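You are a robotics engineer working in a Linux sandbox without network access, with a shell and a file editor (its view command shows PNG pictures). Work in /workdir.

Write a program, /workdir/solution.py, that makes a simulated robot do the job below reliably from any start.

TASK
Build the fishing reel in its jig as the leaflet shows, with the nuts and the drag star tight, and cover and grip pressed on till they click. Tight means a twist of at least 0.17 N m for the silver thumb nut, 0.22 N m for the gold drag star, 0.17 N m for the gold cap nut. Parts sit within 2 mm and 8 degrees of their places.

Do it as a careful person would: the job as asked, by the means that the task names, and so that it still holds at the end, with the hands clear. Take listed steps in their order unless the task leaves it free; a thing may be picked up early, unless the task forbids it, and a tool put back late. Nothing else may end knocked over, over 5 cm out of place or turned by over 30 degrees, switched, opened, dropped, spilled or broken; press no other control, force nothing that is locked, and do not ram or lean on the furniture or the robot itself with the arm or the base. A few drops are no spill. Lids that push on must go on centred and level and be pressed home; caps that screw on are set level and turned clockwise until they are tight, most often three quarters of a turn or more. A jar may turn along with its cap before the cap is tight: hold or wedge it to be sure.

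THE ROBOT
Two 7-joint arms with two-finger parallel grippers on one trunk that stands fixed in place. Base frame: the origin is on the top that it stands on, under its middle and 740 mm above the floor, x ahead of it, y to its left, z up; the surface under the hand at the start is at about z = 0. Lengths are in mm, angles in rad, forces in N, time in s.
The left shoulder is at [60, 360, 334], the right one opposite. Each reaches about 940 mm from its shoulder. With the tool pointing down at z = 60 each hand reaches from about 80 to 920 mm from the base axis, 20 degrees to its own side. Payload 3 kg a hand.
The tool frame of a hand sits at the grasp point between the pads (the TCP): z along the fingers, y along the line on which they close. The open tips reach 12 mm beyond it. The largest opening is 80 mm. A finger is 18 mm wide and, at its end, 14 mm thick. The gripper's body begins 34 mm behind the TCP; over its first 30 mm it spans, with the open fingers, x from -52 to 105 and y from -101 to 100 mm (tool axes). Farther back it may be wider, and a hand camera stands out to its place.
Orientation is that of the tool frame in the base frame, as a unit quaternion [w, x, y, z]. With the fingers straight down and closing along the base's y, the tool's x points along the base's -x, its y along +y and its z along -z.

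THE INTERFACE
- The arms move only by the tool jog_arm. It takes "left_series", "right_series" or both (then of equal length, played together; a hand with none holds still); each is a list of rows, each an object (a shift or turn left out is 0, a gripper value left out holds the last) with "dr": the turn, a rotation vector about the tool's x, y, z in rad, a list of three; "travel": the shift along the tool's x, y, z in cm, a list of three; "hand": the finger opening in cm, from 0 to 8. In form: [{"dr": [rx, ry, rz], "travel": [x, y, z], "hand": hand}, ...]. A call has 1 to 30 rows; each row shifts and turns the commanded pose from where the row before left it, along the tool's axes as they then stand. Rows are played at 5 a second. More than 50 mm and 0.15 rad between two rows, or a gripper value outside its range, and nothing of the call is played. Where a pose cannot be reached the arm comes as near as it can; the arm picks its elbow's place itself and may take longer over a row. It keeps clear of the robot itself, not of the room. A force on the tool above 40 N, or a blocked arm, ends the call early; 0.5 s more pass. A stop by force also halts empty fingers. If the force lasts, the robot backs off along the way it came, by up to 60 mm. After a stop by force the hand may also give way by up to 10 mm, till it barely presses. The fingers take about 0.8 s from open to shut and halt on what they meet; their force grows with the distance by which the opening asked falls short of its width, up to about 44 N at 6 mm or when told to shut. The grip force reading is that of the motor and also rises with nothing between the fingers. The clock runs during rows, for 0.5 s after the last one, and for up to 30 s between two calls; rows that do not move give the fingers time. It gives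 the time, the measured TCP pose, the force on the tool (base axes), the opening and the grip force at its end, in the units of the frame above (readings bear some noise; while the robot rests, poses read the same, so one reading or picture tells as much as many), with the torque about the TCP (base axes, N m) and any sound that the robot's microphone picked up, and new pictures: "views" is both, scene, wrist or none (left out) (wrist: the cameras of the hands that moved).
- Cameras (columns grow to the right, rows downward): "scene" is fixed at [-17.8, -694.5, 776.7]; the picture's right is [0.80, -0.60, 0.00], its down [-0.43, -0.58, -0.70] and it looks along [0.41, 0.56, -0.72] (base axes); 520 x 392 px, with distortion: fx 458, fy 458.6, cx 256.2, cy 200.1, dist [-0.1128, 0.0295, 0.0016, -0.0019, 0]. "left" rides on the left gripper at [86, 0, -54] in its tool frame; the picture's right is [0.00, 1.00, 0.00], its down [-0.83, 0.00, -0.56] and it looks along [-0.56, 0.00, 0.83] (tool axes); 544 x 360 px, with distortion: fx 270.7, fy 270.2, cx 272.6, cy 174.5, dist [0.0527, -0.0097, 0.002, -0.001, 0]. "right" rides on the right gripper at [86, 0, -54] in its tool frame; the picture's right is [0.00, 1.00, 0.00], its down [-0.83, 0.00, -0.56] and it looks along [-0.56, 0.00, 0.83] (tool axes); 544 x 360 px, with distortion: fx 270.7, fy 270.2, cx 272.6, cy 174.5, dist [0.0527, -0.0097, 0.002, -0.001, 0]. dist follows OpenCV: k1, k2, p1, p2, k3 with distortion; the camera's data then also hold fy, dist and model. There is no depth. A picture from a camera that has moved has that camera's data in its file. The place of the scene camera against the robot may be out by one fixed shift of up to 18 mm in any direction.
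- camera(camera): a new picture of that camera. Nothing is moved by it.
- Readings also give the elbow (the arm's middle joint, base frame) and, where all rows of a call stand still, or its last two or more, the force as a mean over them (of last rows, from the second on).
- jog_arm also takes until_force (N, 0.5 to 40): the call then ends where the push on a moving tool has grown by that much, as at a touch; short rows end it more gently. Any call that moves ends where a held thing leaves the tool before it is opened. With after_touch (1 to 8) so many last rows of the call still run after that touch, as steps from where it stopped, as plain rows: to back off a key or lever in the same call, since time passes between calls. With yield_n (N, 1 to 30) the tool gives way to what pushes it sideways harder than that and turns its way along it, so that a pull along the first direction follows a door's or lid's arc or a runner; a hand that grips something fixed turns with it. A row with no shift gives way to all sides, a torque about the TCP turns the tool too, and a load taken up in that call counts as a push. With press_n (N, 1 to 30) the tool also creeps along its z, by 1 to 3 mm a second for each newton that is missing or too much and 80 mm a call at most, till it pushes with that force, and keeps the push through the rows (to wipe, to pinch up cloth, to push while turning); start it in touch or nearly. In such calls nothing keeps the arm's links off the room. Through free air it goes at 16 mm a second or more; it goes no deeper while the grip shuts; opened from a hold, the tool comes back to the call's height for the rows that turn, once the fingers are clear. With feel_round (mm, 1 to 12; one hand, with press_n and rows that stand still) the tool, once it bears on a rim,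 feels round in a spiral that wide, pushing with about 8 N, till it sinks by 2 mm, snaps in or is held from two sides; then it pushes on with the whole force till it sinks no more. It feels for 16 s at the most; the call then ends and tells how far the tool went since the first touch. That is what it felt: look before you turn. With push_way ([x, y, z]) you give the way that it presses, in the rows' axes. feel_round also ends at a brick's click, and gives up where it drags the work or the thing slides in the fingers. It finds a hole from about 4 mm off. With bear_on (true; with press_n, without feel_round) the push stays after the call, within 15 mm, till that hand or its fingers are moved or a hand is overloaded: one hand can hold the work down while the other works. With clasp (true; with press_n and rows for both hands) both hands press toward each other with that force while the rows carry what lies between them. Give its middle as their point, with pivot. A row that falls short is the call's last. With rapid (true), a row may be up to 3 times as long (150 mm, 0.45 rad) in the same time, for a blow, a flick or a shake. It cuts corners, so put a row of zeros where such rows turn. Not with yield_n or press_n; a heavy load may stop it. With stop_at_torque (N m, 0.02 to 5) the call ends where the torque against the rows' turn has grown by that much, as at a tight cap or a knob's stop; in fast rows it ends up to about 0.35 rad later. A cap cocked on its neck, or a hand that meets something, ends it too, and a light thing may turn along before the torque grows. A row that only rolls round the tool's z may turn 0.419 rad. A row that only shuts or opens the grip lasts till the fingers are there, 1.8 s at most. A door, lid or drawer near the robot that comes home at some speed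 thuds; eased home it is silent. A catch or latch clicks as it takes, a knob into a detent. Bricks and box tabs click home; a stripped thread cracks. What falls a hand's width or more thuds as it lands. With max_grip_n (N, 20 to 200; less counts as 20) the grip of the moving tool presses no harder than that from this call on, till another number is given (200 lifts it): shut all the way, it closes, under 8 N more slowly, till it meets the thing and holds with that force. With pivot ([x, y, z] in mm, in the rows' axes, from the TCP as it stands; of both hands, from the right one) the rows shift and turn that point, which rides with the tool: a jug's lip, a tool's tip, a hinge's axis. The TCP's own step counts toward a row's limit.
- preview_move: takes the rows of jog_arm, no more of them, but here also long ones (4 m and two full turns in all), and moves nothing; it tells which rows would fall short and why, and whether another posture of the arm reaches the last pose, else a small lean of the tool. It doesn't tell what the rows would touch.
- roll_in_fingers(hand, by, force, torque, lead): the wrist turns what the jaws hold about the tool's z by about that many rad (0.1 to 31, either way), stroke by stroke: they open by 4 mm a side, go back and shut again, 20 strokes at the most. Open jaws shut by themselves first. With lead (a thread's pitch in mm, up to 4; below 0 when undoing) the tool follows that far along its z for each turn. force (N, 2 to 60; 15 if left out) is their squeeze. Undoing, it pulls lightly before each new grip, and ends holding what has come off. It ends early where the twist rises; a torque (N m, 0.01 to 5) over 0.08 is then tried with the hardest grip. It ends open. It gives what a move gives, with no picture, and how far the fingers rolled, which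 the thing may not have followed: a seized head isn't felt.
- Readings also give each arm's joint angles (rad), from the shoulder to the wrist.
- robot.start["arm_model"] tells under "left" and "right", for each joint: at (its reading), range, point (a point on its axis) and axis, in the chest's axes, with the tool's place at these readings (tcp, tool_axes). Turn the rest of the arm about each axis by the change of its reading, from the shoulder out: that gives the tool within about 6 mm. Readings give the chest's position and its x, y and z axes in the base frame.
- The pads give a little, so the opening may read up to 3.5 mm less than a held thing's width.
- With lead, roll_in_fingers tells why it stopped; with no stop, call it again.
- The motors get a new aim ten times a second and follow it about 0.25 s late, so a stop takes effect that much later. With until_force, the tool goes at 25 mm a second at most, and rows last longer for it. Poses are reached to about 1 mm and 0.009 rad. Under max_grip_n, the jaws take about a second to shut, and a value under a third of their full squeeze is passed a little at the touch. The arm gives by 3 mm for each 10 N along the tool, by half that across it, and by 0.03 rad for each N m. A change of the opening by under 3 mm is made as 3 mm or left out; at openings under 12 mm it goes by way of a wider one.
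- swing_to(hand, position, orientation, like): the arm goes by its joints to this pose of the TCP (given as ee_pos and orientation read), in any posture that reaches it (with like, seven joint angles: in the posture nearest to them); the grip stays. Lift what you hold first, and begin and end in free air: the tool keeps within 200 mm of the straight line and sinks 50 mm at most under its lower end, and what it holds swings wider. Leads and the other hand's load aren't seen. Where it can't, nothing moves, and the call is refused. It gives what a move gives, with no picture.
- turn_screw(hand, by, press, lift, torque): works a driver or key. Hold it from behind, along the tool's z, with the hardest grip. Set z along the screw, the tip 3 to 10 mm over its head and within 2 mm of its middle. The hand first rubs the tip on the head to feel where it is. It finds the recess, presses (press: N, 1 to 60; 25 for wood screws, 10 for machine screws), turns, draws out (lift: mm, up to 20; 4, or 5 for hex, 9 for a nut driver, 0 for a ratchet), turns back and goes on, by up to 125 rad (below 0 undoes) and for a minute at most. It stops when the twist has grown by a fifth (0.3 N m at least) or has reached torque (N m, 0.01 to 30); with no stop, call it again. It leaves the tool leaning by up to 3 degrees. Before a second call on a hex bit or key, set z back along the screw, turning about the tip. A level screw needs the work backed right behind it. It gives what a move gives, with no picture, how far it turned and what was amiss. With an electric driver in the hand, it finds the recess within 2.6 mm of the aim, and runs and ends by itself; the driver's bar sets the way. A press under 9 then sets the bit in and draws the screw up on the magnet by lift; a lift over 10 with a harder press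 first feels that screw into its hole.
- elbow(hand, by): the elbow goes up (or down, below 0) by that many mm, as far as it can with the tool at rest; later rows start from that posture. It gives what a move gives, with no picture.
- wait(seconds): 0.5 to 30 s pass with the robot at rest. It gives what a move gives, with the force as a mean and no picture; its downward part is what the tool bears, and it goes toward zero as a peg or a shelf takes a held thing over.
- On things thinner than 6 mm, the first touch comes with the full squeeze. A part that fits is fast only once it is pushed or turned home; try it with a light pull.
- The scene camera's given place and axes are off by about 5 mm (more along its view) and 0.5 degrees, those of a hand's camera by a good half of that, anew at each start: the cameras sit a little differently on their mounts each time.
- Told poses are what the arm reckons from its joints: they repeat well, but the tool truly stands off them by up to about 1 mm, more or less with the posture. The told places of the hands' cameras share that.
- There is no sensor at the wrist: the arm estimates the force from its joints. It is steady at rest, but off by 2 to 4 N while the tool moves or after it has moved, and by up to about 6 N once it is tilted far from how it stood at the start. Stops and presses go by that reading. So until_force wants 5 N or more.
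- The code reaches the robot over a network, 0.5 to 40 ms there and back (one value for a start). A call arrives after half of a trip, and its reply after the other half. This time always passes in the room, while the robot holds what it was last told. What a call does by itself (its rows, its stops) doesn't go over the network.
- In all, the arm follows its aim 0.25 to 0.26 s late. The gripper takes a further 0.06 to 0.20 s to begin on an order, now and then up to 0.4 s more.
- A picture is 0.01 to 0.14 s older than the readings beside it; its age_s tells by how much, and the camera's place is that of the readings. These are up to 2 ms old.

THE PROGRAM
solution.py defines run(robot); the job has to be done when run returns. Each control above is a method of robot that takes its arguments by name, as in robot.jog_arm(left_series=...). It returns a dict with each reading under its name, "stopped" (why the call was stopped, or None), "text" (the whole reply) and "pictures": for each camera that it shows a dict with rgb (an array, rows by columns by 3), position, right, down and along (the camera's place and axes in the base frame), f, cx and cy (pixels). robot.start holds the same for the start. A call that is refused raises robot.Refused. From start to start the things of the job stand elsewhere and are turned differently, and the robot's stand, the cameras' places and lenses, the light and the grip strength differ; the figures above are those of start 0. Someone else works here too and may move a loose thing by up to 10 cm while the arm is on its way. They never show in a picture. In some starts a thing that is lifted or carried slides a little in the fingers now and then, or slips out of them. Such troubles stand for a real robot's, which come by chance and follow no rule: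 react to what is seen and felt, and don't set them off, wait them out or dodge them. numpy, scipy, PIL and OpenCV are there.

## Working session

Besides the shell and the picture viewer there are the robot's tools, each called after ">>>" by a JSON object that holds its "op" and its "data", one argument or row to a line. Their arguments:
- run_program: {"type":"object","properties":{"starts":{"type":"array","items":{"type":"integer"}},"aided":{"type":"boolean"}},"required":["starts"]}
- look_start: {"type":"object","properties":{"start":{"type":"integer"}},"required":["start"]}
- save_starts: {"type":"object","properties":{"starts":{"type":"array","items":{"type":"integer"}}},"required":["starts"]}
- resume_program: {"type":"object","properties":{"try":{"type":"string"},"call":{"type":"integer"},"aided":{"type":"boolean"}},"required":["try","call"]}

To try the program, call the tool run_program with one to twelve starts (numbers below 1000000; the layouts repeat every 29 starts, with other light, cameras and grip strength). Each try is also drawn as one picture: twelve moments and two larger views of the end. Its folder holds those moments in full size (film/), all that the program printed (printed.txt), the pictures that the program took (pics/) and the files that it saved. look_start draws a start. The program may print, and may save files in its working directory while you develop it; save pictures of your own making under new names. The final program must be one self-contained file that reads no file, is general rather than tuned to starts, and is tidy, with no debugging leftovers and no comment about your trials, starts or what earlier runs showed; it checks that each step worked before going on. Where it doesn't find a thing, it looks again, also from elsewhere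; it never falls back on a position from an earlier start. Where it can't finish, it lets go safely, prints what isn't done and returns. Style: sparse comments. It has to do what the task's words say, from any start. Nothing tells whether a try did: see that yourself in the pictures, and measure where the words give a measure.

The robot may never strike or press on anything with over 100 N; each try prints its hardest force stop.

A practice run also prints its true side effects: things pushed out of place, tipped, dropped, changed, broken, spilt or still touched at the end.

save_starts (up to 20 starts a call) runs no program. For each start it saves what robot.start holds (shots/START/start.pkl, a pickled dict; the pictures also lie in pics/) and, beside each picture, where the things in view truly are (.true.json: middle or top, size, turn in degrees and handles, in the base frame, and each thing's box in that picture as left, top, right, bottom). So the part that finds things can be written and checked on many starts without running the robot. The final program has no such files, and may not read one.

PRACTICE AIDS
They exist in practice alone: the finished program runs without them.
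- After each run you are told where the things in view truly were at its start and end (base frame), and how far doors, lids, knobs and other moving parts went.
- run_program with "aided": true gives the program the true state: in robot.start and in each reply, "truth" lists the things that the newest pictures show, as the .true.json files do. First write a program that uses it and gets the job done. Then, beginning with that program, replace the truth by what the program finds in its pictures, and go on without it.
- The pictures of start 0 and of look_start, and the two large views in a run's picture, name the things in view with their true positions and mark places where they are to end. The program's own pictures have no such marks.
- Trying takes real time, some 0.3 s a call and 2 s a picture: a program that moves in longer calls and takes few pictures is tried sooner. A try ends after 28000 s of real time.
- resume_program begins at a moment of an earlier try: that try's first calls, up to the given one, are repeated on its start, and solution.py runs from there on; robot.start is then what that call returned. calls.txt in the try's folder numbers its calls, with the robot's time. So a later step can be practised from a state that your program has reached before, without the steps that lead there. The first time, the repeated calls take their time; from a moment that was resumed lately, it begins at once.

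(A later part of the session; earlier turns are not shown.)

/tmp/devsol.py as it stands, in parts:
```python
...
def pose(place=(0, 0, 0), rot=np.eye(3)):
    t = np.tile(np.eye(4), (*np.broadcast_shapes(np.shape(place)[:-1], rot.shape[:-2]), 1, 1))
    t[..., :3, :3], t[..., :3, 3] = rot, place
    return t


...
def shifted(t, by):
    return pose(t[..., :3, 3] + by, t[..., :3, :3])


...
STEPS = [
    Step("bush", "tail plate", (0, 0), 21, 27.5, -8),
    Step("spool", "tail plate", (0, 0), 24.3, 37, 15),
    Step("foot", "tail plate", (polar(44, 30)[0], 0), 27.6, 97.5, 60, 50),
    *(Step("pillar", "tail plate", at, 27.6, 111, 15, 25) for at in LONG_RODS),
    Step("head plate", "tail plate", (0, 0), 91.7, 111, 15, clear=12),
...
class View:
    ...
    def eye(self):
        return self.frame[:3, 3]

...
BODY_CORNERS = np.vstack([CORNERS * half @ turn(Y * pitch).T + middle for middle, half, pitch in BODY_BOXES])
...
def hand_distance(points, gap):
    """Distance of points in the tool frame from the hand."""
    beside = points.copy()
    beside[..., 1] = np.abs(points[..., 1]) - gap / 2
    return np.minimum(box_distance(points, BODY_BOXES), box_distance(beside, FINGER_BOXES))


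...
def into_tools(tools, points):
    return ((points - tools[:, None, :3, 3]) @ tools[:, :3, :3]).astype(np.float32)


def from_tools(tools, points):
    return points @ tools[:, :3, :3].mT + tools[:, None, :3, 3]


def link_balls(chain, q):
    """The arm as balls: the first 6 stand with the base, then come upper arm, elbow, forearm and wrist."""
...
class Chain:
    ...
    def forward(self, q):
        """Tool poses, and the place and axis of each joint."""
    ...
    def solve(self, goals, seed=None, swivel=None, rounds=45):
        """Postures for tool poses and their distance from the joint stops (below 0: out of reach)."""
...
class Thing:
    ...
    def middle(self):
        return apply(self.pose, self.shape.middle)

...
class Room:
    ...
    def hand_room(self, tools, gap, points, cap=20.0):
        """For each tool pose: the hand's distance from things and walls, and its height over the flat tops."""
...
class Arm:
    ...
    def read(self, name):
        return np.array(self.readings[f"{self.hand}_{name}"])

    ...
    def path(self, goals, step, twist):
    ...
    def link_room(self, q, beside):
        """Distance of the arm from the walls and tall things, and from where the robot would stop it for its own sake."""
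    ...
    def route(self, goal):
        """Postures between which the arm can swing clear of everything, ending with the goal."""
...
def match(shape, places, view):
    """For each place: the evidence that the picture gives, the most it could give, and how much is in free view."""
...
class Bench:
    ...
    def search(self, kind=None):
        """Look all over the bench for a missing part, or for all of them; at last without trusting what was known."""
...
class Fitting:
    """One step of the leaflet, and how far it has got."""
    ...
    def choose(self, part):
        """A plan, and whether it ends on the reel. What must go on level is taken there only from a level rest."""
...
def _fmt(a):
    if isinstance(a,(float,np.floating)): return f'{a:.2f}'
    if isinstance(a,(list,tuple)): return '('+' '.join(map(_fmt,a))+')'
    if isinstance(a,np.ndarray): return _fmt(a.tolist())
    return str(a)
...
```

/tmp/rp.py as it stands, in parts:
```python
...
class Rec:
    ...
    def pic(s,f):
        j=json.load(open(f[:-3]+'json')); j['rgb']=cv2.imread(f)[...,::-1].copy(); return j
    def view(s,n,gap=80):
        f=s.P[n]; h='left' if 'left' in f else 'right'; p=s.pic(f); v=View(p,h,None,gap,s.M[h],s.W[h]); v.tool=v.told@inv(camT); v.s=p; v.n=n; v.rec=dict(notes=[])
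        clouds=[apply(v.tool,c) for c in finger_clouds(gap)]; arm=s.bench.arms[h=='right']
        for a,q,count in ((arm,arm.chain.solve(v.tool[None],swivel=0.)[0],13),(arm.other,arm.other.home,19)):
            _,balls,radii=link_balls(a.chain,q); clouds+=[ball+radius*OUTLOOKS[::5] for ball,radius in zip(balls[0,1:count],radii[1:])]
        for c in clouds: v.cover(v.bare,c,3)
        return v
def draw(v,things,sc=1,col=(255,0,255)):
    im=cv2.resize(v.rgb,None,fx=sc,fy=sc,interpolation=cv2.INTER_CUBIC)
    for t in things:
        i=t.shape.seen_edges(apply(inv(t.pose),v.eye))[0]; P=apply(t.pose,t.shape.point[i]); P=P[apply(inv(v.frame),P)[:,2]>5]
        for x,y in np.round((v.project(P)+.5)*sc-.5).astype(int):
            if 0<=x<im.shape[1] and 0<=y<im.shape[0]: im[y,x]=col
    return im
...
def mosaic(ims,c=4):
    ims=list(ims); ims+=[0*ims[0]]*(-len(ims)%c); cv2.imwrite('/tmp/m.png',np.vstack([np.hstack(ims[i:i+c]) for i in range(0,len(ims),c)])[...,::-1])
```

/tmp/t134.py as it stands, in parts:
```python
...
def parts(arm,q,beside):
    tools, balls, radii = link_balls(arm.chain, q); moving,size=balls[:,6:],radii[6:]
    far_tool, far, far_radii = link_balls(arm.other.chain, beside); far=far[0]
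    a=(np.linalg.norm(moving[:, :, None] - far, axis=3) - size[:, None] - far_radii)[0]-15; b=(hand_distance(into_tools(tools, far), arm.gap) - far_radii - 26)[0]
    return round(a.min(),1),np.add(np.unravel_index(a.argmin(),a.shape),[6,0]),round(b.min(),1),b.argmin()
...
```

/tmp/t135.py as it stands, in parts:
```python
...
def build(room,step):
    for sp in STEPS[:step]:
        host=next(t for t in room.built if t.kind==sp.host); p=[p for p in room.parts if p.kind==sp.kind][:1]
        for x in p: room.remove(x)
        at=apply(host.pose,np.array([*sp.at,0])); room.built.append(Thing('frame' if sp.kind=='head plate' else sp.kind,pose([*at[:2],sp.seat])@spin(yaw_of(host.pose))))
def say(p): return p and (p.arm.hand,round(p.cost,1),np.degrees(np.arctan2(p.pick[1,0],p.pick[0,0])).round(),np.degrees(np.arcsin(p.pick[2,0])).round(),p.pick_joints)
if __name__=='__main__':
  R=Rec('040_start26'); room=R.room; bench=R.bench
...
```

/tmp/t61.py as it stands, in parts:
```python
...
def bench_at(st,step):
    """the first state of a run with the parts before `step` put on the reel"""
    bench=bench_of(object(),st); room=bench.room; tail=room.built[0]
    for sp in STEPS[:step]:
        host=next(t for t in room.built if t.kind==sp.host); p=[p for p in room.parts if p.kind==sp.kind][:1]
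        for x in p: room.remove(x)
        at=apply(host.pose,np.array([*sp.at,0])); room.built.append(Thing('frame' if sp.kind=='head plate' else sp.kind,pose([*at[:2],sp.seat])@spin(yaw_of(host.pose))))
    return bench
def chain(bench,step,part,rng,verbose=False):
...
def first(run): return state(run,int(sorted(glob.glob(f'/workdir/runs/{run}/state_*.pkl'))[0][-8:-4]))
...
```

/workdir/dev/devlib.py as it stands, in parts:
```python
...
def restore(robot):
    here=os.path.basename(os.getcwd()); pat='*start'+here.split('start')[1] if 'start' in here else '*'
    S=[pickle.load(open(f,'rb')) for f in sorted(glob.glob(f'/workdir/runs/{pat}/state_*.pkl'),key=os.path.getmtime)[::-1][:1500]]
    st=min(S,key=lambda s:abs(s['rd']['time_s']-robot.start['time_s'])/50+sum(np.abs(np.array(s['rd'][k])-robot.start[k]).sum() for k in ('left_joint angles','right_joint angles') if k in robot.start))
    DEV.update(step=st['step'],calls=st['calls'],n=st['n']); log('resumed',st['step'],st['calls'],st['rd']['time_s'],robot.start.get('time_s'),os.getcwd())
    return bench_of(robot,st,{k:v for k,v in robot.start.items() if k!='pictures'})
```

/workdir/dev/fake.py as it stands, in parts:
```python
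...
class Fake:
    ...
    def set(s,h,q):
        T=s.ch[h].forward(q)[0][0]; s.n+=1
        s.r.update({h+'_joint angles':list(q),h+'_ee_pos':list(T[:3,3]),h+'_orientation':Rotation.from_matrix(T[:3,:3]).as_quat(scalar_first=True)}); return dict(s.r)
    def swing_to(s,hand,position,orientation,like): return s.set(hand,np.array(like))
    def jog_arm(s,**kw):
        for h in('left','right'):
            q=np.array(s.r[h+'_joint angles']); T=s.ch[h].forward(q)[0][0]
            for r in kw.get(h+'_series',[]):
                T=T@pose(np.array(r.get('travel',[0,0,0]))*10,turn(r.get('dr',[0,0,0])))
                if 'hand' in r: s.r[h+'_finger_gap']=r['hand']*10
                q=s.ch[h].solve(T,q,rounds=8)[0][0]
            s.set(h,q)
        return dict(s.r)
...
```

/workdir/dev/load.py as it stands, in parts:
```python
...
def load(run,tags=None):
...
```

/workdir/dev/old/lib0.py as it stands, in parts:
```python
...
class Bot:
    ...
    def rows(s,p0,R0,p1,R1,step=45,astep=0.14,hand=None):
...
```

View /workdir/runs/043_start103/film.png

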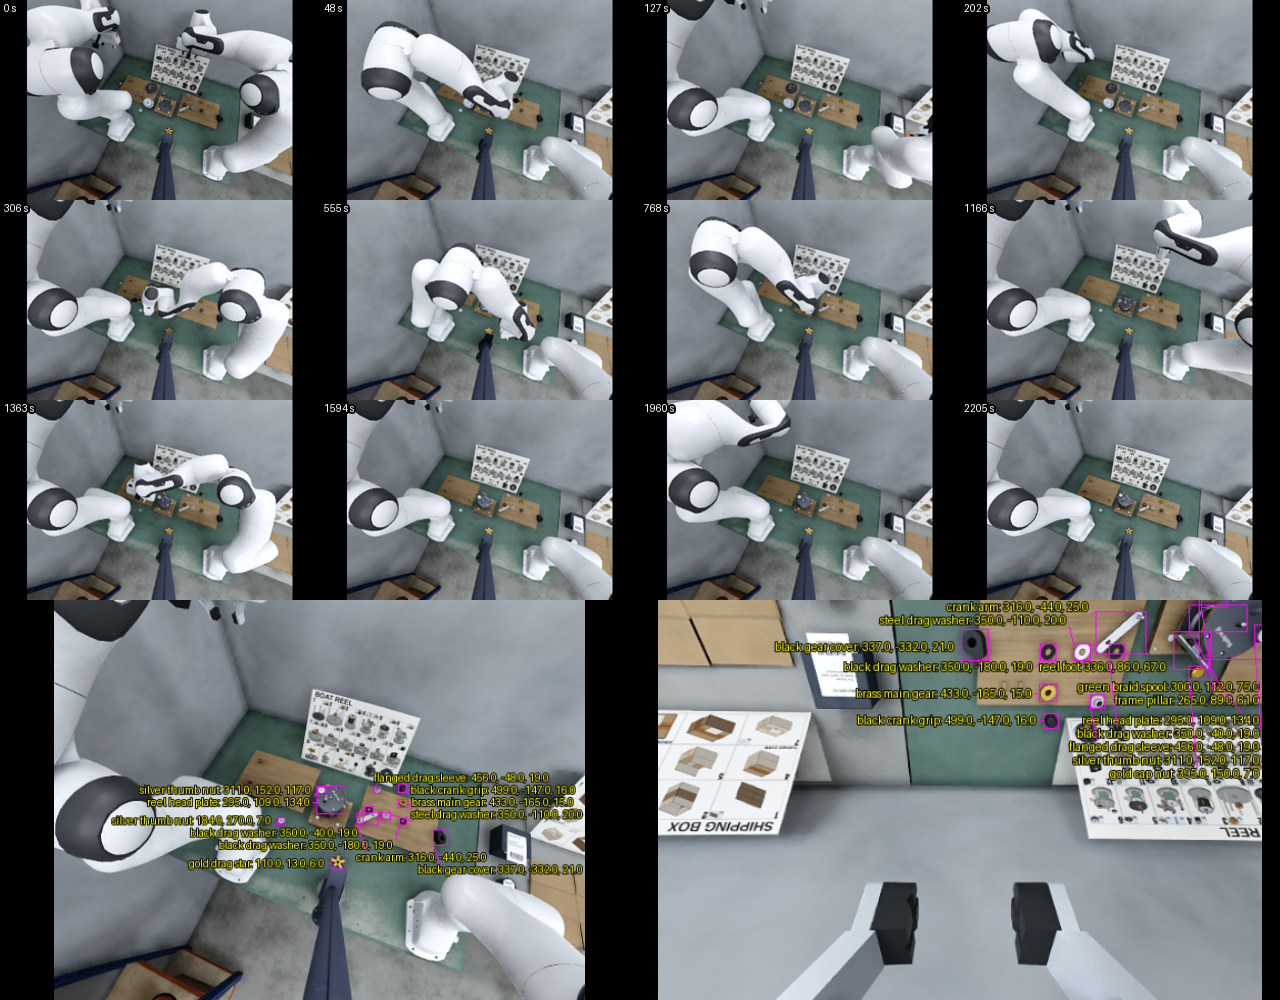

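```bash
cd /workdir; cat > /tmp/t143.py <<'EOF'
exec(open('/tmp/rp.py').read())
R=Rec('043_start103'); out=[]
for l in R.L:
    n,t=int(l[0]),float(l[1])
    if 900<t<1420:
        if l[3]=='camera':
            p=R.pic(R.P[n]); v=R.view(n); T=v.tool
            print(' '.join(out)); out=[]; print('  CAM',n,t,os.path.basename(R.P[n]),T[:3,3].round(),'head',np.degrees(np.arctan2(T[1,0],T[0,0])).round(),'lean',np.degrees(np.arcsin(T[2,0])).round(),end=' | ')
        else: out.append(l[3][0]+f'{t-last:.1f}' if l[3][0]!='j' or len(out)<12 else '')
    last=t
EOF
python3 /tmp/t143.py | tr -s ' ' | cut -c1-260
```

```text
0.42820494628261185
0.44272262132160806
j1.4 j1.4 j0.9 j1.4 j1.6 j1.4 j0.9 j1.3 j1.7 j1.3 j0.9 j1.3 s4.6 s0.8
 CAM 552 1051.3 598_right.png [295. 140. 182.] head 0.0 lean -16.0 | s1.3 s3.1
 CAM 555 1055.8 601_right.png [270. 135. 187.] head -90.0 lean -1.0 | s3.4 s0.9
 CAM 558 1060.1 604_right.png [200. 260. 92.] head -30.0 lean -5.0 | s2.9 s2.0 s1.2
 CAM 562 1066.2 608_right.png [223. 268. 85.] head -180.0 lean 33.0 | j4.7 s1.1 s2.6 s2.6 s2.3 s1.8 s1.9 s1.8
 CAM 571 1085.1 617_left.png [259. 345. 70.] head -30.0 lean 0.0 | s1.6 j2.8 w1.5 w1.5 s3.3 s1.8 s1.7 s1.6 s1.6 s1.7 s2.0 s2.6 s1.8 s1.1
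 CAM 586 1111.7 634_right.png [201. 261. 91.] head -30.0 lean -6.0 | s4.1 s1.6 s1.6 s1.9 s1.1
 CAM 592 1122.0 640_right.png [184. 231. 84.] head 90.0 lean 33.0 | j4.5 s1.3 s2.1 s1.9 s2.0 s2.4 s1.8 s1.9 s1.8
 CAM 602 1141.7 650_left.png [259. 345. 70.] head -31.0 lean 0.0 | s1.7 j2.8 w1.5 w1.5 s3.4 s1.8 s1.6 s1.7 s1.7 s1.7 s1.9 s2.7 s1.8 s0.9
 CAM 617 1168.4 667_right.png [200. 261. 92.] head -30.0 lean -6.0 | s4.5 s1.6 s1.6 s1.9 s1.1
 CAM 623 1179.1 673_right.png [184. 231. 84.] head 90.0 lean 33.0 | j4.6 s1.3 s2.1 s1.9 s1.9 s2.4 s1.8 s1.9 s1.8
 CAM 633 1198.8 683_left.png [259. 345. 70.] head -38.0 lean 0.0 | s1.7 j2.9 w1.5 w1.5 s4.8 s1.9 s1.9 s1.9 s2.0 s1.9 s0.8
 CAM 645 1221.7 696_right.png [200. 262. 91.] head -30.0 lean -6.0 | s3.4 s1.6 s1.5 s2.2 s1.0
 CAM 651 1231.4 703_right.png [184. 232. 84.] head 90.0 lean 33.0 | j4.4 s1.2 s2.1 s1.9 s1.9 s2.3 s1.8 s1.9 s1.8
 CAM 661 1250.7 713_left.png [258. 345. 69.] head -32.0 lean 0.0 | s1.6 j2.8 w1.5 w1.5 s3.4 s1.7 s1.7 s1.6 s1.7 s1.6 s2.0 s2.0 s2.0 s0.9
 CAM 676 1276.7 729_right.png [200. 262. 91.] head -30.0 lean -6.0 | s3.2 s2.2 s1.1
 CAM 680 1283.2 733_right.png [218. 250. 84.] head 150.0 lean 34.0 | j4.0 s1.1 s1.7 s1.7 s2.2 s1.9 s1.8 s2.1
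 CAM 689 1299.7 743_left.png [259. 345. 70.] head -33.0 lean 0.0 | s1.6 j2.9 w1.5 w1.5 s3.4 s2.7 s1.8 s1.8 s1.9 s1.9 s0.9
 CAM 701 1321.6 756_right.png [200. 262. 91.] head -30.0 lean -6.0 | s2.7 s2.0 s1.0
 CAM 705 1327.4 760_right.png [223. 270. 85.] head -180.0 lean 33.0 | j3.5 s1.1 s2.0 s1.8 s2.3 s1.9 s1.8 s1.9
 CAM 714 1343.7 769_left.png [258. 345. 70.] head -34.0 lean 0.0 | s1.6 j2.6 w1.5 w1.6 s2.6 s1.8 s1.7 s1.7 s2.7 s2.0 s0.8
 CAM 726 1364.3 783_right.png [223. 270. 84.] head -0.0 lean -20.0 | s3.1 s1.6 s1.6 s1.1
 CAM 731 1371.7 788_right.png [184. 231. 83.] head 90.0 lean 34.0 | j4.7 s1.3 s2.0 s2.0 s2.7 s2.4 s1.8 s1.9 s1.8
 CAM 741 1392.3 798_left.png [258. 345. 70.] head -33.0 lean 0.0 | j1.8 w1.5 w1.5 s2.6 s1.9 s1.8 s2.0 s2.0 s0.9
 CAM 751 1408.3 809_right.png [201. 261. 91.] head -30.0 lean -6.0 | s3.5 s1.6 s1.6 s2.1 s1.0
 CAM 757 1418.1 815_right.png [184. 231. 84.] head 90.0 lean 33.0 | 
```

```bash
cd /workdir; cat > /tmp/t144.py <<'EOF'
exec(open('/tmp/rp.py').read())
R=Rec('043_start103'); ims=[]; J=R.room.jig
for n in [n for n in R.C if 552<=n<900][:36]:
    v=R.view(n); im=cv2.resize(draw(v,[Thing('frame',J.pose@pose([0,0,91.7]))]),None,fx=.4,fy=.4,interpolation=cv2.INTER_AREA); cv2.putText(im,f"{n} {R.L[n-1][1]}",(4,16),0,.5,(255,255,0),1); ims.append(im)
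mosaic(ims,6)
EOF
python3 /tmp/t144.py; ls runs/043_start103/film; grep -c "" runs/043_start103/printed.txt; grep -n -v "did not get through" runs/043_start103/printed.txt | cut -c1-200
```

```text
00_0s.png
01_48s.png
02_127s.png
03_202s.png
04_306s.png
05_555s.png
06_768s.png
07_1166s.png
08_1363s.png
09_1594s.png
10_1960s.png
11_2205s.png
26
1:Trying again: the left arm has no free way.
```

View /tmp/m.png

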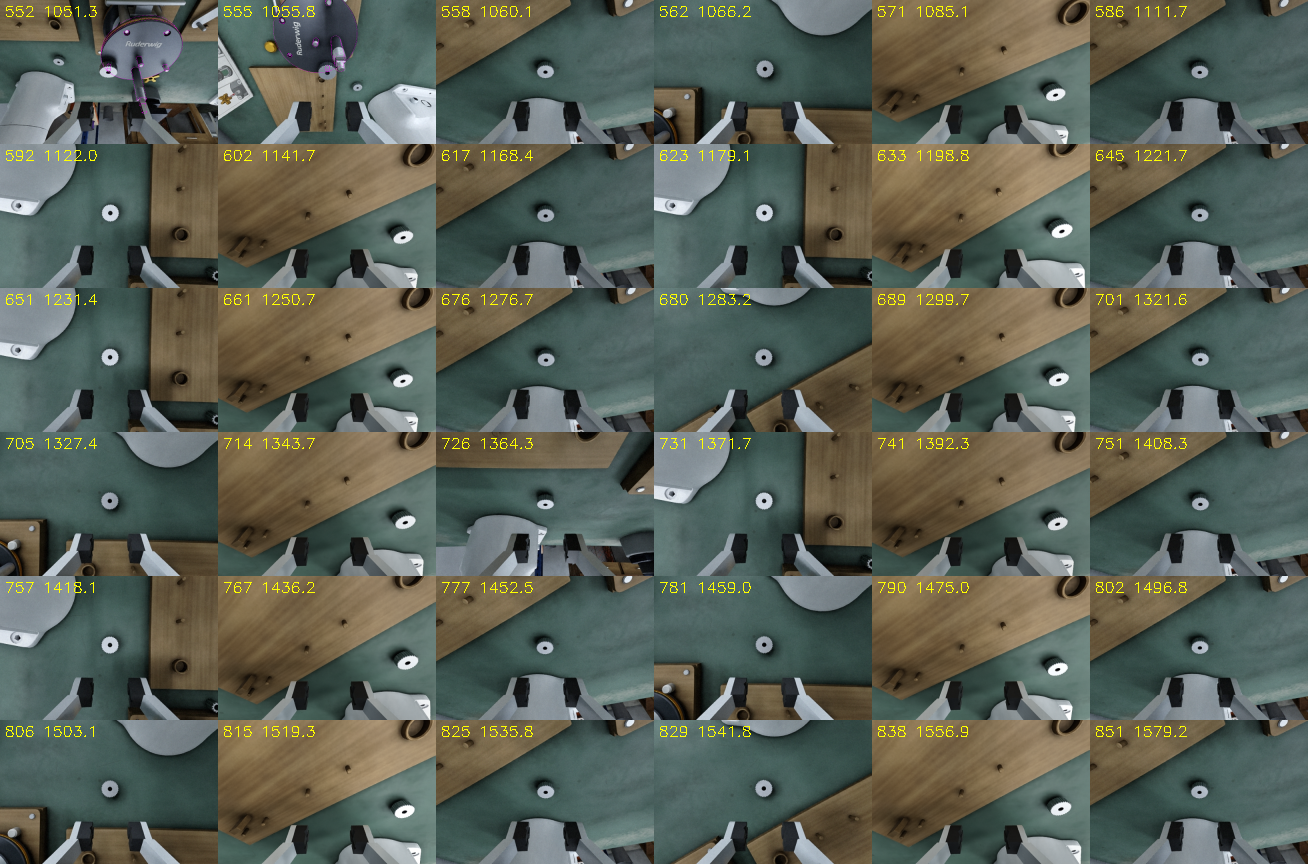

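```bash
cd /workdir; cat > /tmp/t145.py <<'EOF'
exec(open('/tmp/rp.py').read())
R=Rec('043_start103'); ims=[]
for n in (562,705,781,806):
    im=cv2.resize(R.view(n).rgb[240:,:160],None,fx=2,fy=2); cv2.putText(im,f"{n} {R.L[n-1][1]}",(4,16),0,.5,(255,255,0),1); ims.append(im)
for n in (592,651,731,757):
    im=cv2.resize(R.view(n).rgb[240:,384:],None,fx=2,fy=2); cv2.putText(im,f"{n} {R.L[n-1][1]}",(4,16),0,.5,(255,255,0),1); ims.append(im)
for f in ('07_1166s','08_1363s','09_1594s','11_2205s'):
    im=cv2.imread(f'/workdir/runs/043_start103/film/{f}.png')[...,::-1]; h,w=im.shape[:2]; im=cv2.resize(im[h//2-60:h//2+60,w//2-80:w//2+80],None,fx=2,fy=2); cv2.putText(im,f,(4,16),0,.5,(255,255,0),1); ims.append(im)
mosaic(ims,4)
for l in R.L[695:745]: print(*l[:2],l[3],end='; ')
EOF
python3 /tmp/t145.py; ls runs/043_start103/pics | sed -n '1,4p'; cat runs/043_start103/pics/783_right.json; ls runs/043_start103/pics/*.png | sed 's/.*\///' | sort -n | awk -F_ '$1>590&&$1<830' | tr '\n' ' '
```

```text
696 1315.1 swing_to; 697 1316.9 swing_to; 698 1318.8 swing_to; 699 1320.7 swing_to; 700 1321.6 swing_to; 701 1321.6 camera; 702 1324.3 swing_to; 703 1326.3 swing_to; 704 1327.3 swing_to; 705 1327.4 camera; 706 1330.9 jog_arm; 707 1332.0 swing_to; 708 1334.0 swing_to; 709 1335.8 swing_to; 710 1338.1 swing_to; 711 1340.0 swing_to; 712 1341.8 swing_to; 713 1343.7 swing_to; 714 1343.7 camera; 715 1345.3 swing_to; 716 1347.9 jog_arm; 717 1349.4 wait; 718 1351.0 wait; 719 1353.6 swing_to; 720 1355.4 swing_to; 721 1357.1 swing_to; 722 1358.8 swing_to; 723 1361.5 swing_to; 724 1363.5 swing_to; 725 1364.3 swing_to; 726 1364.3 camera; 727 1367.4 swing_to; 728 1369.0 swing_to; 729 1370.6 swing_to; 730 1371.7 swing_to; 731 1371.7 camera; 732 1376.4 jog_arm; 733 1377.7 swing_to; 734 1379.7 swing_to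; 735 1381.7 swing_to; 736 1384.4 swing_to; 737 1386.8 swing_to; 738 1388.6 swing_to; 739 1390.5 swing_to; 740 1392.3 swing_to; 741 1392.3 camera; 742 1394.1 jog_arm; 743 1395.6 wait; 744 1397.1 wait; 745 1399.7 swing_to; 000_left.json
000_left.png
000_right.json
000_right.png
{"position": [321.7, 269.9, 106.1], "right": [0.0003, -1.0, 0.0018], "down": [-0.588, 0.0013, 0.8088], "along": [-0.8088, -0.0013, -0.588], "f": 270.7, "cx": 272.6, "cy": 174.5, "fy": 270.2, "dist": [0.0527, -0.0097, 0.002, -0.001, 0], "model": "radial", "age_s": 0.024}598_right.png 601_right.png 604_right.png 608_right.png 617_left.png 634_right.png 640_right.png 650_left.png 667_right.png 673_right.png 683_left.png 696_right.png 703_right.png 713_left.png 729_right.png 733_right.png 743_left.png 756_right.png 760_right.png 769_left.png 783_right.png 788_right.png 798_left.png 809_right.png 815_right.png 826_left.png 
```

View /tmp/m.png

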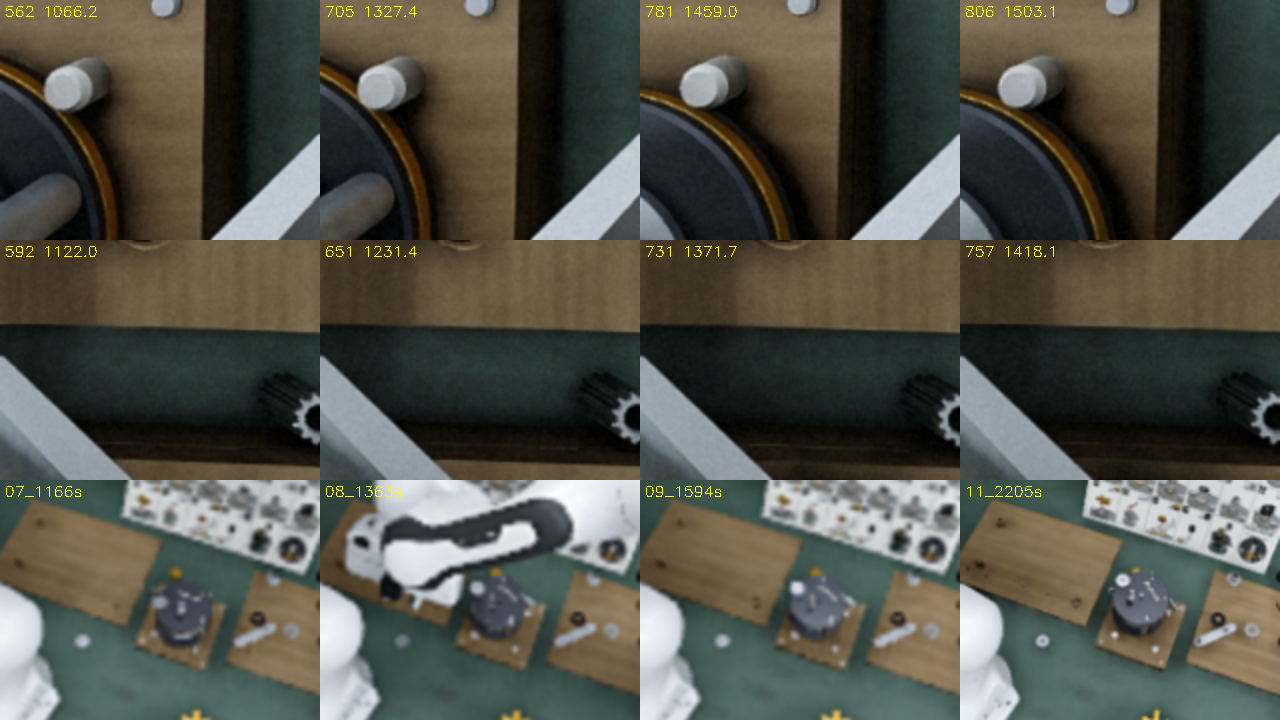

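```bash
cd /workdir; cat > /tmp/t146.py <<'EOF'
exec(open('/tmp/t135.py').read().split("if __name__")[0])
def setq(arm,q,gap=None):
    T=arm.chain.forward(q)[0][0]; rd=arm.readings; rd[arm.hand+'_ee_pos']=T[:3,3]; rd[arm.hand+'_orientation']=Rotation.from_matrix(T[:3,:3]).as_quat(scalar_first=True); rd[arm.hand+'_joint angles']=q; arm.aim=T
    if gap: rd[arm.hand+'_finger_gap']=gap
def own(arm,q):
    tools,balls,radii=link_balls(arm.chain,q)
    a=(np.linalg.norm(balls[:, 13:, None] - balls[:, None, :7], axis=3) - radii[13:, None] - radii[:7])[0] - 30
    b=(hand_distance(into_tools(tools, balls[:, :11]), arm.gap) - radii[:11] - np.repeat([22, 0], [3, 8]))[0]
    return round(a.min(),1),np.add(np.unravel_index(a.argmin(),a.shape),[13,0]),round(b.min(),1),b.argmin()
def scene103():
    R=Rec('043_start103'); room=R.room; bench=R.bench; st=first('035_start74')
    room.parts=[Thing(k,p) for k,p,*_ in st['parts']]; room.parts.sort(key=lambda p:-p.middle[0]); build(room,7)
    for a in bench.arms: setq(a,a.home,39)
    return R,room,bench,next(p for p in room.parts if p.kind=='nut')
if __name__=='__main__':
    R,room,bench,nut=scene103(); print(nut.middle,room.mat); f=Fitting(STEPS[7],bench); print(bench.arms[0].chain.low,bench.arms[0].chain.high)
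    for k in range(3):
        plan,direct=f.choose(nut); arm=plan.arm; print(direct,say(plan),plan.hold[:3,3],own(arm,plan.pick_joints))
        q,s=arm.chain.solve(shifted(plan.pick,Z*45),plan.pick_joints,rounds=20); print('  hover',q,s,own(arm,q),arm.link_room(q,arm.other.home))
        print('  ',link_balls(arm.chain,q)[1][0,[9,10,13,15,16,17,18]].round().tolist())
        q2,s=arm.chain.solve(shifted(plan.pick,np.array([75,75,55.])),plan.pick_joints,rounds=20); print('  aside',q2,s,own(arm,q2),arm.link_room(q2,arm.other.home))
        setq(arm,q2[0]); r=arm.route(q[0]); print('  route',r,arm.chain.forward(r)[0][:,:3,3]); setq(arm,arm.home)
        arm.shunned.append(q[0])
EOF
python3 /tmp/t146.py | sed 's/np.float64//g;s/np.int64//g'; grep "plan nut" runs/035_start74/log.txt runs/0[23]*start{16,45}/log.txt 2>/dev/null| cut -c1-220
```

```text
[185.22 269.44   7.02] [[   0.   -500.03]
 [ 699.34  696.97]]
[-2.86 -1.73 -2.86  0.1  -2.86 -0.58 -3.65] [2.86 1.73 2.86 3.04 2.86 3.12 2.08]
True ('left', 7.5, -38.0, 0.0, array([ 0.15,  0.3 ,  0.16,  2.92, -2.62,  0.09, -0.88])) [ 0.  0. 15.] (8.7, array([18,  3]), 3.4, 0)
  hover [[ 0.9   0.1  -0.52  2.96 -2.65 -0.11 -0.78]] [0.08] (4.9, array([14,  4]), 4.6, 1) [4.64]
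   [[138.0, 259.0, 639.0], [175.0, 352.0, 644.0], [249.0, 307.0, 458.0], [264.0, 357.0, 267.0], [272.0, 285.0, 267.0], [185.0, 269.0, 245.0], [185.0, 269.0, 300.0]]
  aside [[ 0.75  0.17 -0.9   2.85 -2.49 -0.23 -1.44]] [0.19] (10.8, array([14,  4]), 39.3, 2) [10.84]
  route [[ 1.21  0.24 -1.29  2.65 -2.62 -0.48 -1.21]
 [ 0.9   0.1  -0.52  2.96 -2.65 -0.11 -0.78]] [[320.04 339.79 120.02]
 [185.22 269.44  60.02]]
True ('left', 7.5, -38.0, 0.0, array([ 0.15,  0.3 ,  0.16,  2.92, -2.62,  0.09, -0.88])) [ 0.  0. 15.] (8.7, array([18,  3]), 3.4, 0)
  hover [[ 0.9   0.1  -0.52  2.96 -2.65 -0.11 -0.78]] [0.08] (4.9, array([14,  4]), 4.6, 1) [4.64]
   [[138.0, 259.0, 639.0], [175.0, 352.0, 644.0], [249.0, 307.0, 458.0], [264.0, 357.0, 267.0], [272.0, 285.0, 267.0], [185.0, 269.0, 245.0], [185.0, 269.0, 300.0]]
  aside [[ 0.75  0.17 -0.9   2.85 -2.49 -0.23 -1.44]] [0.19] (10.8, array([14,  4]), 39.3, 2) [10.84]
  route [[ 1.21  0.24 -1.29  2.65 -2.62 -0.48 -1.21]
 [ 0.9   0.1  -0.52  2.96 -2.65 -0.11 -0.78]] [[320.04 339.79 120.02]
 [185.22 269.44  60.02]]
True ('left', 7.5, -38.0, 0.0, array([ 0.15,  0.3 ,  0.16,  2.92, -2.62,  0.09, -0.88])) [ 0.  0. 15.] (8.7, array([18,  3]), 3.4, 0)
  hover [[ 0.9   0.1  -0.52  2.96 -2.65 -0.11 -0.78]] [0.08] (4.9, array([14,  4]), 4.6, 1) [4.64]
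   [[138.0, 259.0, 639.0], [175.0, 352.0, 644.0], [249.0, 307.0, 458.0], [264.0, 357.0, 267.0], [272.0, 285.0, 267.0], [185.0, 269.0, 245.0], [185.0, 269.0, 300.0]]
  aside [[ 0.75  0.17 -0.9   2.85 -2.49 -0.23 -1.44]] [0.19] (10.8, array([14,  4]), 39.3, 2) [10.84]
  route [[ 1.21  0.24 -1.29  2.65 -2.62 -0.48 -1.21]
 [ 0.9   0.1  -0.52  2.96 -2.65 -0.11 -0.78]] [[320.04 339.79 120.02]
 [185.22 269.44  60.02]]
runs/035_start74/log.txt:[673] plan nut (353.18 543.26 7.08) 0.00 <-0.2 -1.3 -0.1 y-84.0 t0> False 0.84 left drop 0.00 hold (0.00 0.00 15.00) lean 0.00 cpu 2.05
runs/035_start74/log.txt:[697] plan nut (194.98 -50.81 7.01) 0.00 <-1.0 0.8 -0.0 y56.0 t0> True 0.68 right drop 0.00 hold (0.00 0.00 16.50) lean 0.00 cpu 0.93
runs/035_start74/log.txt:[871] plan nut (183.98 270.19 7.02) 0.00 <0.0 -0.2 -0.0 y168.0 t0> True 7.50 left drop 0.00 hold (0.00 0.00 15.00) lean 0.00 cpu 1.24
runs/035_start74/log.txt:[897] plan nut (184.06 270.30 7.08) 0.00 <-0.1 -0.3 -0.1 y168.0 t0> True 7.48 left drop 0.00 hold (0.00 0.00 15.00) lean 0.00 cpu 1.14
runs/035_start74/log.txt:[925] plan nut (183.80 270.27 7.04) 0.00 <0.2 -0.3 -0.0 y168.0 t0> False 3.05 right drop 0.00 hold (0.00 0.00 16.50) lean -15.00 cpu 8.39
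runs/035_start74/log.txt:[955] plan nut (194.95 -50.27 7.04) 0.00 <0.1 0.3 -0.0 y140.0 t0> True 1.11 left drop 0.00 hold (0.00 0.00 15.00) lean 0.00 cpu 0.77
```

```bash
cd /workdir; awk '($1>=872&&$1<=922)||/refused/' runs/035_start74/trace.txt | grep -v " right " | sed "s/{'position': //; s/'like': /like/; s/F (.*gap/gap/" | cut -c1-250; cat > /tmp/t147.py <<'EOF'
exec(open('/tmp/t146.py').read().split("\nif __name__")[0])
import re
bench=bench_at(first('037_start58'),0); A={a.hand:a for a in bench.arms}; rows=[]; big={}
for f in sorted(glob.glob('/workdir/runs/0[34]*/trace.txt')):
    if '036_' in f: continue
    last={}; lt=0; ln=0; lk=None
    for l in open(f):
        m=re.match(r'(\d+) (\S+) (left|right) (\w+) (.*) -> \((.*?)\) q \((.*?)\)',l)
        if not m: lk=None; continue
        n,t,h,k=int(m[1]),float(m[2]),m[3],m[4]; q=np.array(m[7].split(),float)
        if abs(q[4])>1.7 and k=='jog_arm' and 'max_grip' in l: big.setdefault(f.split('/')[3],[]).append((n,q[4]))
        if k=='swing_to' and h in last:
            like=np.array(re.search(r"'like': '\((.*?)\)",l)[1].split(),float)
            rows.append((f.split('/')[3],n,h,last[h],q,like,t-lt if lk==(h,k) and ln==n-1 else np.nan))
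        last[h]=q; lt=t; ln=n; lk=(h,k)
pickle.dump(rows,open('/tmp/swings.pkl','wb')); print(len(rows)); print({k:(len(v),max(abs(x[1]) for x in v)) for k,v in big.items()})
d=np.array([np.abs(r[4]-r[3]).max() for r in rows]); T=np.array([r[6] for r in rows]); 
L=np.array([np.linalg.norm(np.diff(A[r[2]].chain.forward(np.linspace(r[3],r[4],4))[0][:,:3,3],axis=0),axis=1).sum() for r in rows])
ok=np.isfinite(T); from scipy.optimize import least_squares
p=least_squares(lambda p:p[0]+np.maximum(p[1]*d[ok],p[2]*L[ok]/100)-T[ok],[.5,1,.5],loss='soft_l1',f_scale=.05).x; res=T-p[0]-np.maximum(p[1]*d,p[2]*L/100); print(p,np.nanpercentile(res,[1,50,90,99,99.9]))
for i in np.argsort(-np.nan_to_num(res))[:16]:
    r=rows[i]; a=A[r[2]]; o=[own(a,q) for q in np.linspace(r[3],r[4],7)]; print(r[0],r[1],r[2],round(res[i],1),round(T[i],1),'own',min(x[0] for x in o),min(x[2] for x in o),'q5',r[4][4],'dev',np.abs(r[4]-r[5]).max().round(2))
print('q5 hist',np.histogram([abs(r[4][4]) for r in rows],[0,1,1.5,1.8,2.1,2.4,3])[0])
EOF
python3 /tmp/t147.py | sed 's/np.float64//g;s/np.int64//g'
```

```text
872 1858.0 left jog_arm {'left_series': 1, 'max_grip_n': '20'} -> (320.00 360.50 660.20) q (0.00 -0.70 -0.00 1.83 -0.00 2.01 0.00) gap 39.2 {'head pan, tilt': [0.361, 1.14]} 
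877 1867.0 left swing_to '(522.76 520.53 500.27)', like'(0.25 -0.41 -0.30 2.17 -0.83 1.27 -0.47)'} -> (523.10 520.50 500.50) q (0.26 -0.41 -0.31 2.17 -0.84 1.27 -0.47) gap 39.2 {'head pan, tilt': [0.361, 1.14]} 
878 1868.8 left swing_to '(573.27 433.89 257.87)', like'(0.50 -0.12 -0.60 2.51 -1.67 0.52 -0.94)'} -> (573.20 433.30 257.20) q (0.52 -0.12 -0.61 2.52 -1.68 0.53 -0.93) gap 39.2 {'head pan, tilt': [0.361, 1.14]} 
879 1870.8 left swing_to '(258.98 345.19 70.02)', like'(0.74 0.17 -0.90 2.85 -2.50 -0.22 -1.42)'} -> (258.30 345.80 69.60) q (0.74 0.17 -0.89 2.85 -2.51 -0.22 -1.40) gap 39.2 {'head pan, tilt': [0.361, 1.14]} 
881 1872.5 left swing_to '(318.32 341.61 120.22)', like'(1.22 0.24 -1.31 2.66 -2.62 -0.48 -1.19)'} -> (318.40 341.40 120.70) q (1.18 0.22 -1.26 2.65 -2.67 -0.47 -1.14) gap 39.2 {'head pan, tilt': [0.361, 1.14]} 
  refused left swing_to (183.98 270.19 60.02) like (0.88 0.10 -0.51 2.97 -2.65 -0.10 -0.75) from (1.18 0.22 -1.26 2.65 -2.67 -0.47 -1.14) swing_to was refused: it found no way there; nothing moved
882 1875.2 left jog_arm {'left_series': 9} -> (192.90 272.40 62.50) q (1.07 0.10 -0.78 2.97 -2.52 -0.12 -0.95) gap 39.2 {'head pan, tilt': [0.361, 1.14]} 
883 1876.7 left wait {'seconds': '1.00'} -> (193.00 272.40 62.60) q (1.06 0.10 -0.78 2.97 -2.52 -0.12 -0.96) gap 39.2 {'head pan, tilt': [0.361, 1.14]} 
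885 1882.4 left swing_to '(419.59 194.68 180.07)', like'(0.82 -0.22 -0.51 2.80 -1.82 0.27 -0.75)'} -> (419.60 194.40 180.00) q (0.79 -0.22 -0.48 2.80 -1.82 0.26 -0.75) gap 39.2 {'head pan, tilt': [0.361, 1.14]} 
886 1884.1 left swing_to '(508.60 255.19 386.39)', like'(0.58 -0.55 -0.25 2.64 -1.12 0.67 -0.54)'} -> (508.60 255.60 387.30) q (0.58 -0.55 -0.26 2.63 -1.11 0.67 -0.54) gap 39.2 {'head pan, tilt': [0.361, 1.14]} 
887 1885.7 left swing_to '(426.38 286.68 544.67)', like'(0.33 -0.88 0.01 2.47 -0.41 1.07 -0.32)'} -> (426.00 286.70 544.80) q (0.32 -0.88 0.02 2.47 -0.41 1.06 -0.33) gap 39.2 {'head pan, tilt': [0.361, 1.14]} 
888 1887.1 left swing_to '(256.68 183.70 628.42)', like'(0.09 -1.20 0.28 2.30 0.29 1.46 -0.11)'} -> (256.10 184.10 628.10) q (0.53 -1.12 0.15 2.31 -0.03 1.41 0.21) gap 39.2 {'head pan, tilt': [0.361, 1.14]} 
889 1888.8 left swing_to '(320.00 360.00 660.00)', like'(-0.00 -0.70 0.00 1.83 -0.00 2.01 -0.00)'} -> (320.30 359.40 660.60) q (0.01 -0.70 0.00 1.83 -0.00 2.01 0.00) gap 39.2 {'head pan, tilt': [0.361, 1.14]} 
898 1903.9 left jog_arm {'left_series': 1, 'max_grip_n': '20'} -> (320.10 359.80 660.40) q (0.01 -0.70 0.00 1.83 -0.01 2.01 0.00) gap 39.2 {'head pan, tilt': [0.361, 1.14]} 
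902 1912.0 left swing_to '(523.21 519.50 500.54)', like'(0.25 -0.41 -0.30 2.17 -0.84 1.27 -0.46)'} -> (523.30 519.90 500.90) q (0.25 -0.41 -0.30 2.17 -0.84 1.27 -0.46) gap 39.2 {'head pan, tilt': [0.361, 1.14]} 
903 1913.9 left swing_to '(573.41 433.31 257.90)', like'(0.50 -0.12 -0.60 2.51 -1.67 0.52 -0.92)'} -> (573.80 432.80 257.20) q (0.52 -0.12 -0.62 2.51 -1.68 0.53 -0.92) gap 39.2 {'head pan, tilt': [0.361, 1.14]} 
904 1915.7 left swing_to '(259.06 345.30 70.08)', like'(0.74 0.17 -0.90 2.85 -2.50 -0.22 -1.38)'} -> (258.30 345.10 70.40) q (0.75 0.17 -0.92 2.86 -2.49 -0.23 -1.40) gap 39.2 {'head pan, tilt': [0.361, 1.14]} 
906 1917.2 left swing_to '(318.91 341.35 120.69)', like'(1.22 0.24 -1.30 2.66 -2.62 -0.48 -1.16)'} -> (318.90 341.60 120.50) q (1.19 0.23 -1.27 2.65 -2.64 -0.48 -1.13) gap 39.2 {'head pan, tilt': [0.361, 1.14]} 
  refused left swing_to (184.06 270.30 60.08) like (0.88 0.10 -0.51 2.97 -2.65 -0.10 -0.71) from (1.19 0.23 -1.27 2.65 -2.64 -0.48 -1.13) swing_to was refused: it found no way there; nothing moved
907 1920.0 left jog_arm {'left_series': 9} -> (214.60 277.90 67.30) q (1.10 0.14 -0.87 2.91 -2.53 -0.19 -0.97) gap 39.2 {'head pan, tilt': [0.361, 1.14], 'stops so far': 1} stopped in row 9 (left hand): the arm was blocked (arm near the robot's body)
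908 1921.5 left wait {'seconds': '1.00'} -> (215.00 278.00 67.40) q (1.10 0.14 -0.87 2.91 -2.53 -0.20 -0.97) gap 39.2 {'head pan, tilt': [0.361, 1.14], 'stops so far': 1} 
910 1926.1 left swing_to '(338.72 212.66 117.87)', like'(1.13 0.30 -0.76 2.44 -2.72 -0.54 -0.57)'} -> (338.80 212.50 117.60) q (1.12 0.30 -0.76 2.44 -2.72 -0.54 -0.57) gap 39.2 {'head pan, tilt': [0.361, 1.14], 'stops so far': 1} 
911 1927.7 left swing_to '(474.36 137.61 192.34)', like'(0.87 0.04 -0.57 2.48 -2.04 -0.09 -0.41)'} -> (474.10 137.80 192.50) q (0.89 0.04 -0.60 2.49 -1.99 -0.09 -0.46) gap 39.2 {'head pan, tilt': [0.361, 1.14], 'stops so far': 1} 
912 1929.3 left swing_to '(562.83 227.50 305.74)', like'(0.61 -0.21 -0.38 2.52 -1.36 0.36 -0.24)'} -> (562.50 228.50 306.30) q (0.62 -0.22 -0.39 2.52 -1.35 0.36 -0.25) gap 39.2 {'head pan, tilt': [0.361, 1.14], 'stops so far': 1} 
913 1931.0 left swing_to '(511.80 337.72 360.64)', like'(0.35 -0.47 -0.19 2.56 -0.68 0.81 -0.08)'} -> (512.10 338.50 360.80) q (0.36 -0.47 -0.20 2.56 -0.68 0.81 -0.07) gap 39.2 {'head pan, tilt': [0.361, 1.14], 'stops so far': 1} 
914 1932.6 left swing_to '(390.00 330.00 380.00)', like'(0.09 -0.72 0.00 2.60 0.00 1.26 0.09)'} -> (390.00 330.10 380.00) q (0.09 -0.72 0.00 2.61 0.00 1.26 0.09) gap 39.2 {'head pan, tilt': [0.361, 1.14], 'stops so far': 1} 
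915 1934.6 left swing_to '(320.00 360.00 660.00)', like'(-0.00 -0.70 0.00 1.83 -0.00 2.01 -0.00)'} -> (320.00 360.40 660.00) q (0.00 -0.70 -0.00 1.83 -0.00 2.01 0.00) gap 39.2 {'head pan, tilt': [0.361, 1.14], 'stops so far': 1} 
13756
{'032_start30': (4, 2.32), '032_start32': (2, 1.86), '032_start33': (2, 2.34), '032_start35': (2, 2.42), '032_start36': (1, 1.72), '032_start39': (1, 1.9), '034_start41': (1, 1.94), '034_start42': (4, 2.15), '034_start46': (6, 2.4), '034_start47': (3, 2.04), '034_start72': (4, 2.53), '035_start36': (1, 1.71), '035_start44': (4, 2.14), '035_start58': (4, 2.19), '035_start63': (2, 2.44), '035_start66': (3, 2.44), '035_start74': (2, 1.87), '037_start58': (5, 2.42), '037_start59': (1, 1.71), '037_start60': (1, 1.96), '037_start67': (2, 1.85), '037_start69': (3, 2.63), '037_start71': (8, 2.55), '037_start75': (1, 1.71)}
[0.79 1.32 0.25] [-0.22 -0.01  0.21  0.86  0.99]
035_start66 978 left 1.1 3.0 own 210.4 246.9 q5 -0.0 dev 0.01
034_start46 1402 right 1.0 4.7 own 84.7 146.9 q5 1.34 dev 0.01
034_start47 843 left 1.0 2.8 own 210.4 246.9 q5 0.0 dev 0.0
037_start60 968 left 1.0 2.4 own 107.0 283.4 q5 -0.16 dev 0.1
034_start42 1720 right 1.0 2.9 own 220.0 313.7 q5 -0.07 dev 0.03
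035_start58 563 left 1.0 2.4 own 98.8 233.2 q5 0.14 dev 0.11
035_start58 1055 left 1.0 2.9 own 210.4 246.9 q5 0.0 dev 0.01
037_start71 771 right 1.0 2.9 own 70.1 245.3 q5 -0.85 dev 0.03
034_start72 153 left 1.0 2.4 own 116.1 173.2 q5 0.28 dev 0.15
037_start59 1034 left 1.0 2.6 own 250.1 309.5 q5 0.41 dev 0.01
034_start41 808 right 1.0 2.9 own 95.1 200.7 q5 0.25 dev 0.04
034_start42 101 left 1.0 2.9 own 119.9 169.6 q5 0.95 dev 0.04
037_start67 858 right 1.0 2.6 own 109.7 201.6 q5 0.23 dev 0.03
037_start75 346 left 1.0 2.2 own 105.2 248.0 q5 0.02 dev 0.29
037_start71 1731 left 0.9 6.0 own 160.7 246.9 q5 0.06 dev 0.01
037_start71 841 left 0.9 2.8 own 137.3 272.6 q5 -0.01 dev 0.06
q5 hist [13099   447   109    51    22    28]
```

```bash
cd /workdir; cat > /tmp/t148.py <<'EOF'
exec(open('/tmp/t146.py').read().split("\nif __name")[0])
R,room,bench,nut=scene103(); arm=bench.arms[0]; rng=np.random.default_rng(0)
qa,qb=np.array([1.10,0.14,-0.87,2.91,-2.53,-0.19,-0.97]),np.array([1.07,0.10,-0.78,2.97,-2.52,-0.12,-0.95]); reel=np.vstack([t.points for t in room.built])
for k in range(14):
    q=qa+(qb-qa)*rng.uniform(-.5,1.3)+np.eye(7)[6]*rng.uniform(-.15,.05); setq(arm,q,39)
    try: r=np.vstack([q,arm.route(arm.home)])
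    except Trouble: print('no way'); continue
    Q=np.vstack([np.linspace(a,b,80) for a,b in zip(r,r[1:])]); T=arm.chain.forward(Q)[0]; d=room.hand_room(T,39,reel)[0]; _,B,rad=link_balls(arm.chain,Q)
    print(arm.link_room(q,arm.other.home),len(r),'hand-reel',d.min().round(1),T[d.argmin(),:3,3].round(),'links-reel',(cKDTree(reel).query(B)[0]-rad).min().round(1),flush=True)
EOF
cat > /tmp/t149.py <<'EOF'
exec(open('/tmp/t146.py').read().split("\nif __name")[0])
bench=bench_at(first('037_start58'),0); A={a.hand:a for a in bench.arms}; rows=pickle.load(open('/tmp/swings.pkl','rb')); out=[]
for p,r in zip(rows,rows[1:]):
    a=A[r[2]]; q0=p[5] if p[2]==r[2] and p[1]==r[1]-1 else r[3]
    if max(np.abs(r[4]-r[5]).max(),np.abs(q0-r[3]).max())<0.04: continue
    P,Q=(from_tools(a.chain.forward(np.linspace(x,y,5))[0],BODY_CORNERS[:8]) for x,y in((q0,r[5]),(r[3],r[4])))
    out.append((np.linalg.norm(P-Q,axis=2).max(),Q[1:4,:,2].min(),r[0],r[1],np.abs(r[4]-r[5]).max(),np.abs(q0-r[3]).max(),np.abs(r[4]-r[3])[:6].max(),abs(r[4]-r[3])[6]))
print(len(rows),len(out))
for z in (9999,200): print(z,np.histogram([o[0] for o in out if o[1]<z],[0,3,6,10,15,25,50,999])[0])
for o in sorted([o for o in out if o[1]<200],reverse=True)[:10]: print(_fmt(o))
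EOF
(python3 /tmp/t148.py > /tmp/o1.txt 2>&1 & python3 /tmp/t149.py; wait; cat /tmp/o1.txt)
```

```text
13756 5429
9999 [1388 2112 1768  151    4    1    5]
200 [ 720 1177 1023  101    0    1    3]
(105.50 134.02 035_start58 1208 0.27 0.00 0.33 0.38)
(77.13 91.25 037_start58 1358 0.37 0.00 0.60 0.61)
(53.08 189.46 034_start74 218 0.17 0.00 0.74 1.14)
(34.83 186.46 035_start63 153 0.10 0.00 0.23 0.09)
(13.35 104.06 035_start58 1431 0.04 0.00 0.33 2.36)
(13.16 167.19 037_start59 1001 0.07 0.01 0.76 3.42)
(13.08 137.23 032_start30 325 0.05 0.02 0.10 0.08)
(13.00 66.34 035_start66 555 0.05 0.02 0.46 1.29)
(12.58 72.69 037_start67 1038 0.01 0.25 0.95 0.50)
(12.33 93.02 034_start46 786 0.04 0.00 0.38 1.90)
[-11.86] 4 hand-reel 20.0 [202. 273.  64.] links-reel 142.1
[3.48] 4 hand-reel 18.7 [330. 208. 117.] links-reel 139.1
[-16.29] 4 hand-reel 15.2 [302. 277.  58.] links-reel 122.1
[-11.1] 3 hand-reel 20.0 [203. 273.  64.] links-reel 142.0
[-9.5] 3 hand-reel 20.0 [205. 274.  65.] links-reel 141.9
[-16.35] 3 hand-reel 10.6 [270. 240.  85.] links-reel 135.5
[-17.39] 3 hand-reel 3.3 [290. 230.  86.] links-reel 122.9
[-14.2] 4 hand-reel 20.0 [198. 272.  63.] links-reel 142.4
[-17.53] 3 hand-reel 2.0 [291. 267.  61.] links-reel 108.6
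[-3.25] 4 hand-reel 15.6 [299. 238.  96.] links-reel 135.0
[3.81] 4 hand-reel 19.3 [330. 209. 118.] links-reel 139.6
[-12.71] 3 hand-reel 8.9 [300. 265.  79.] links-reel 134.9
[-11.32] 4 hand-reel 20.0 [203. 273.  64.] links-reel 142.0
[-20.85] 4 hand-reel 20.0 [188. 270.  61.] links-reel 124.7
```

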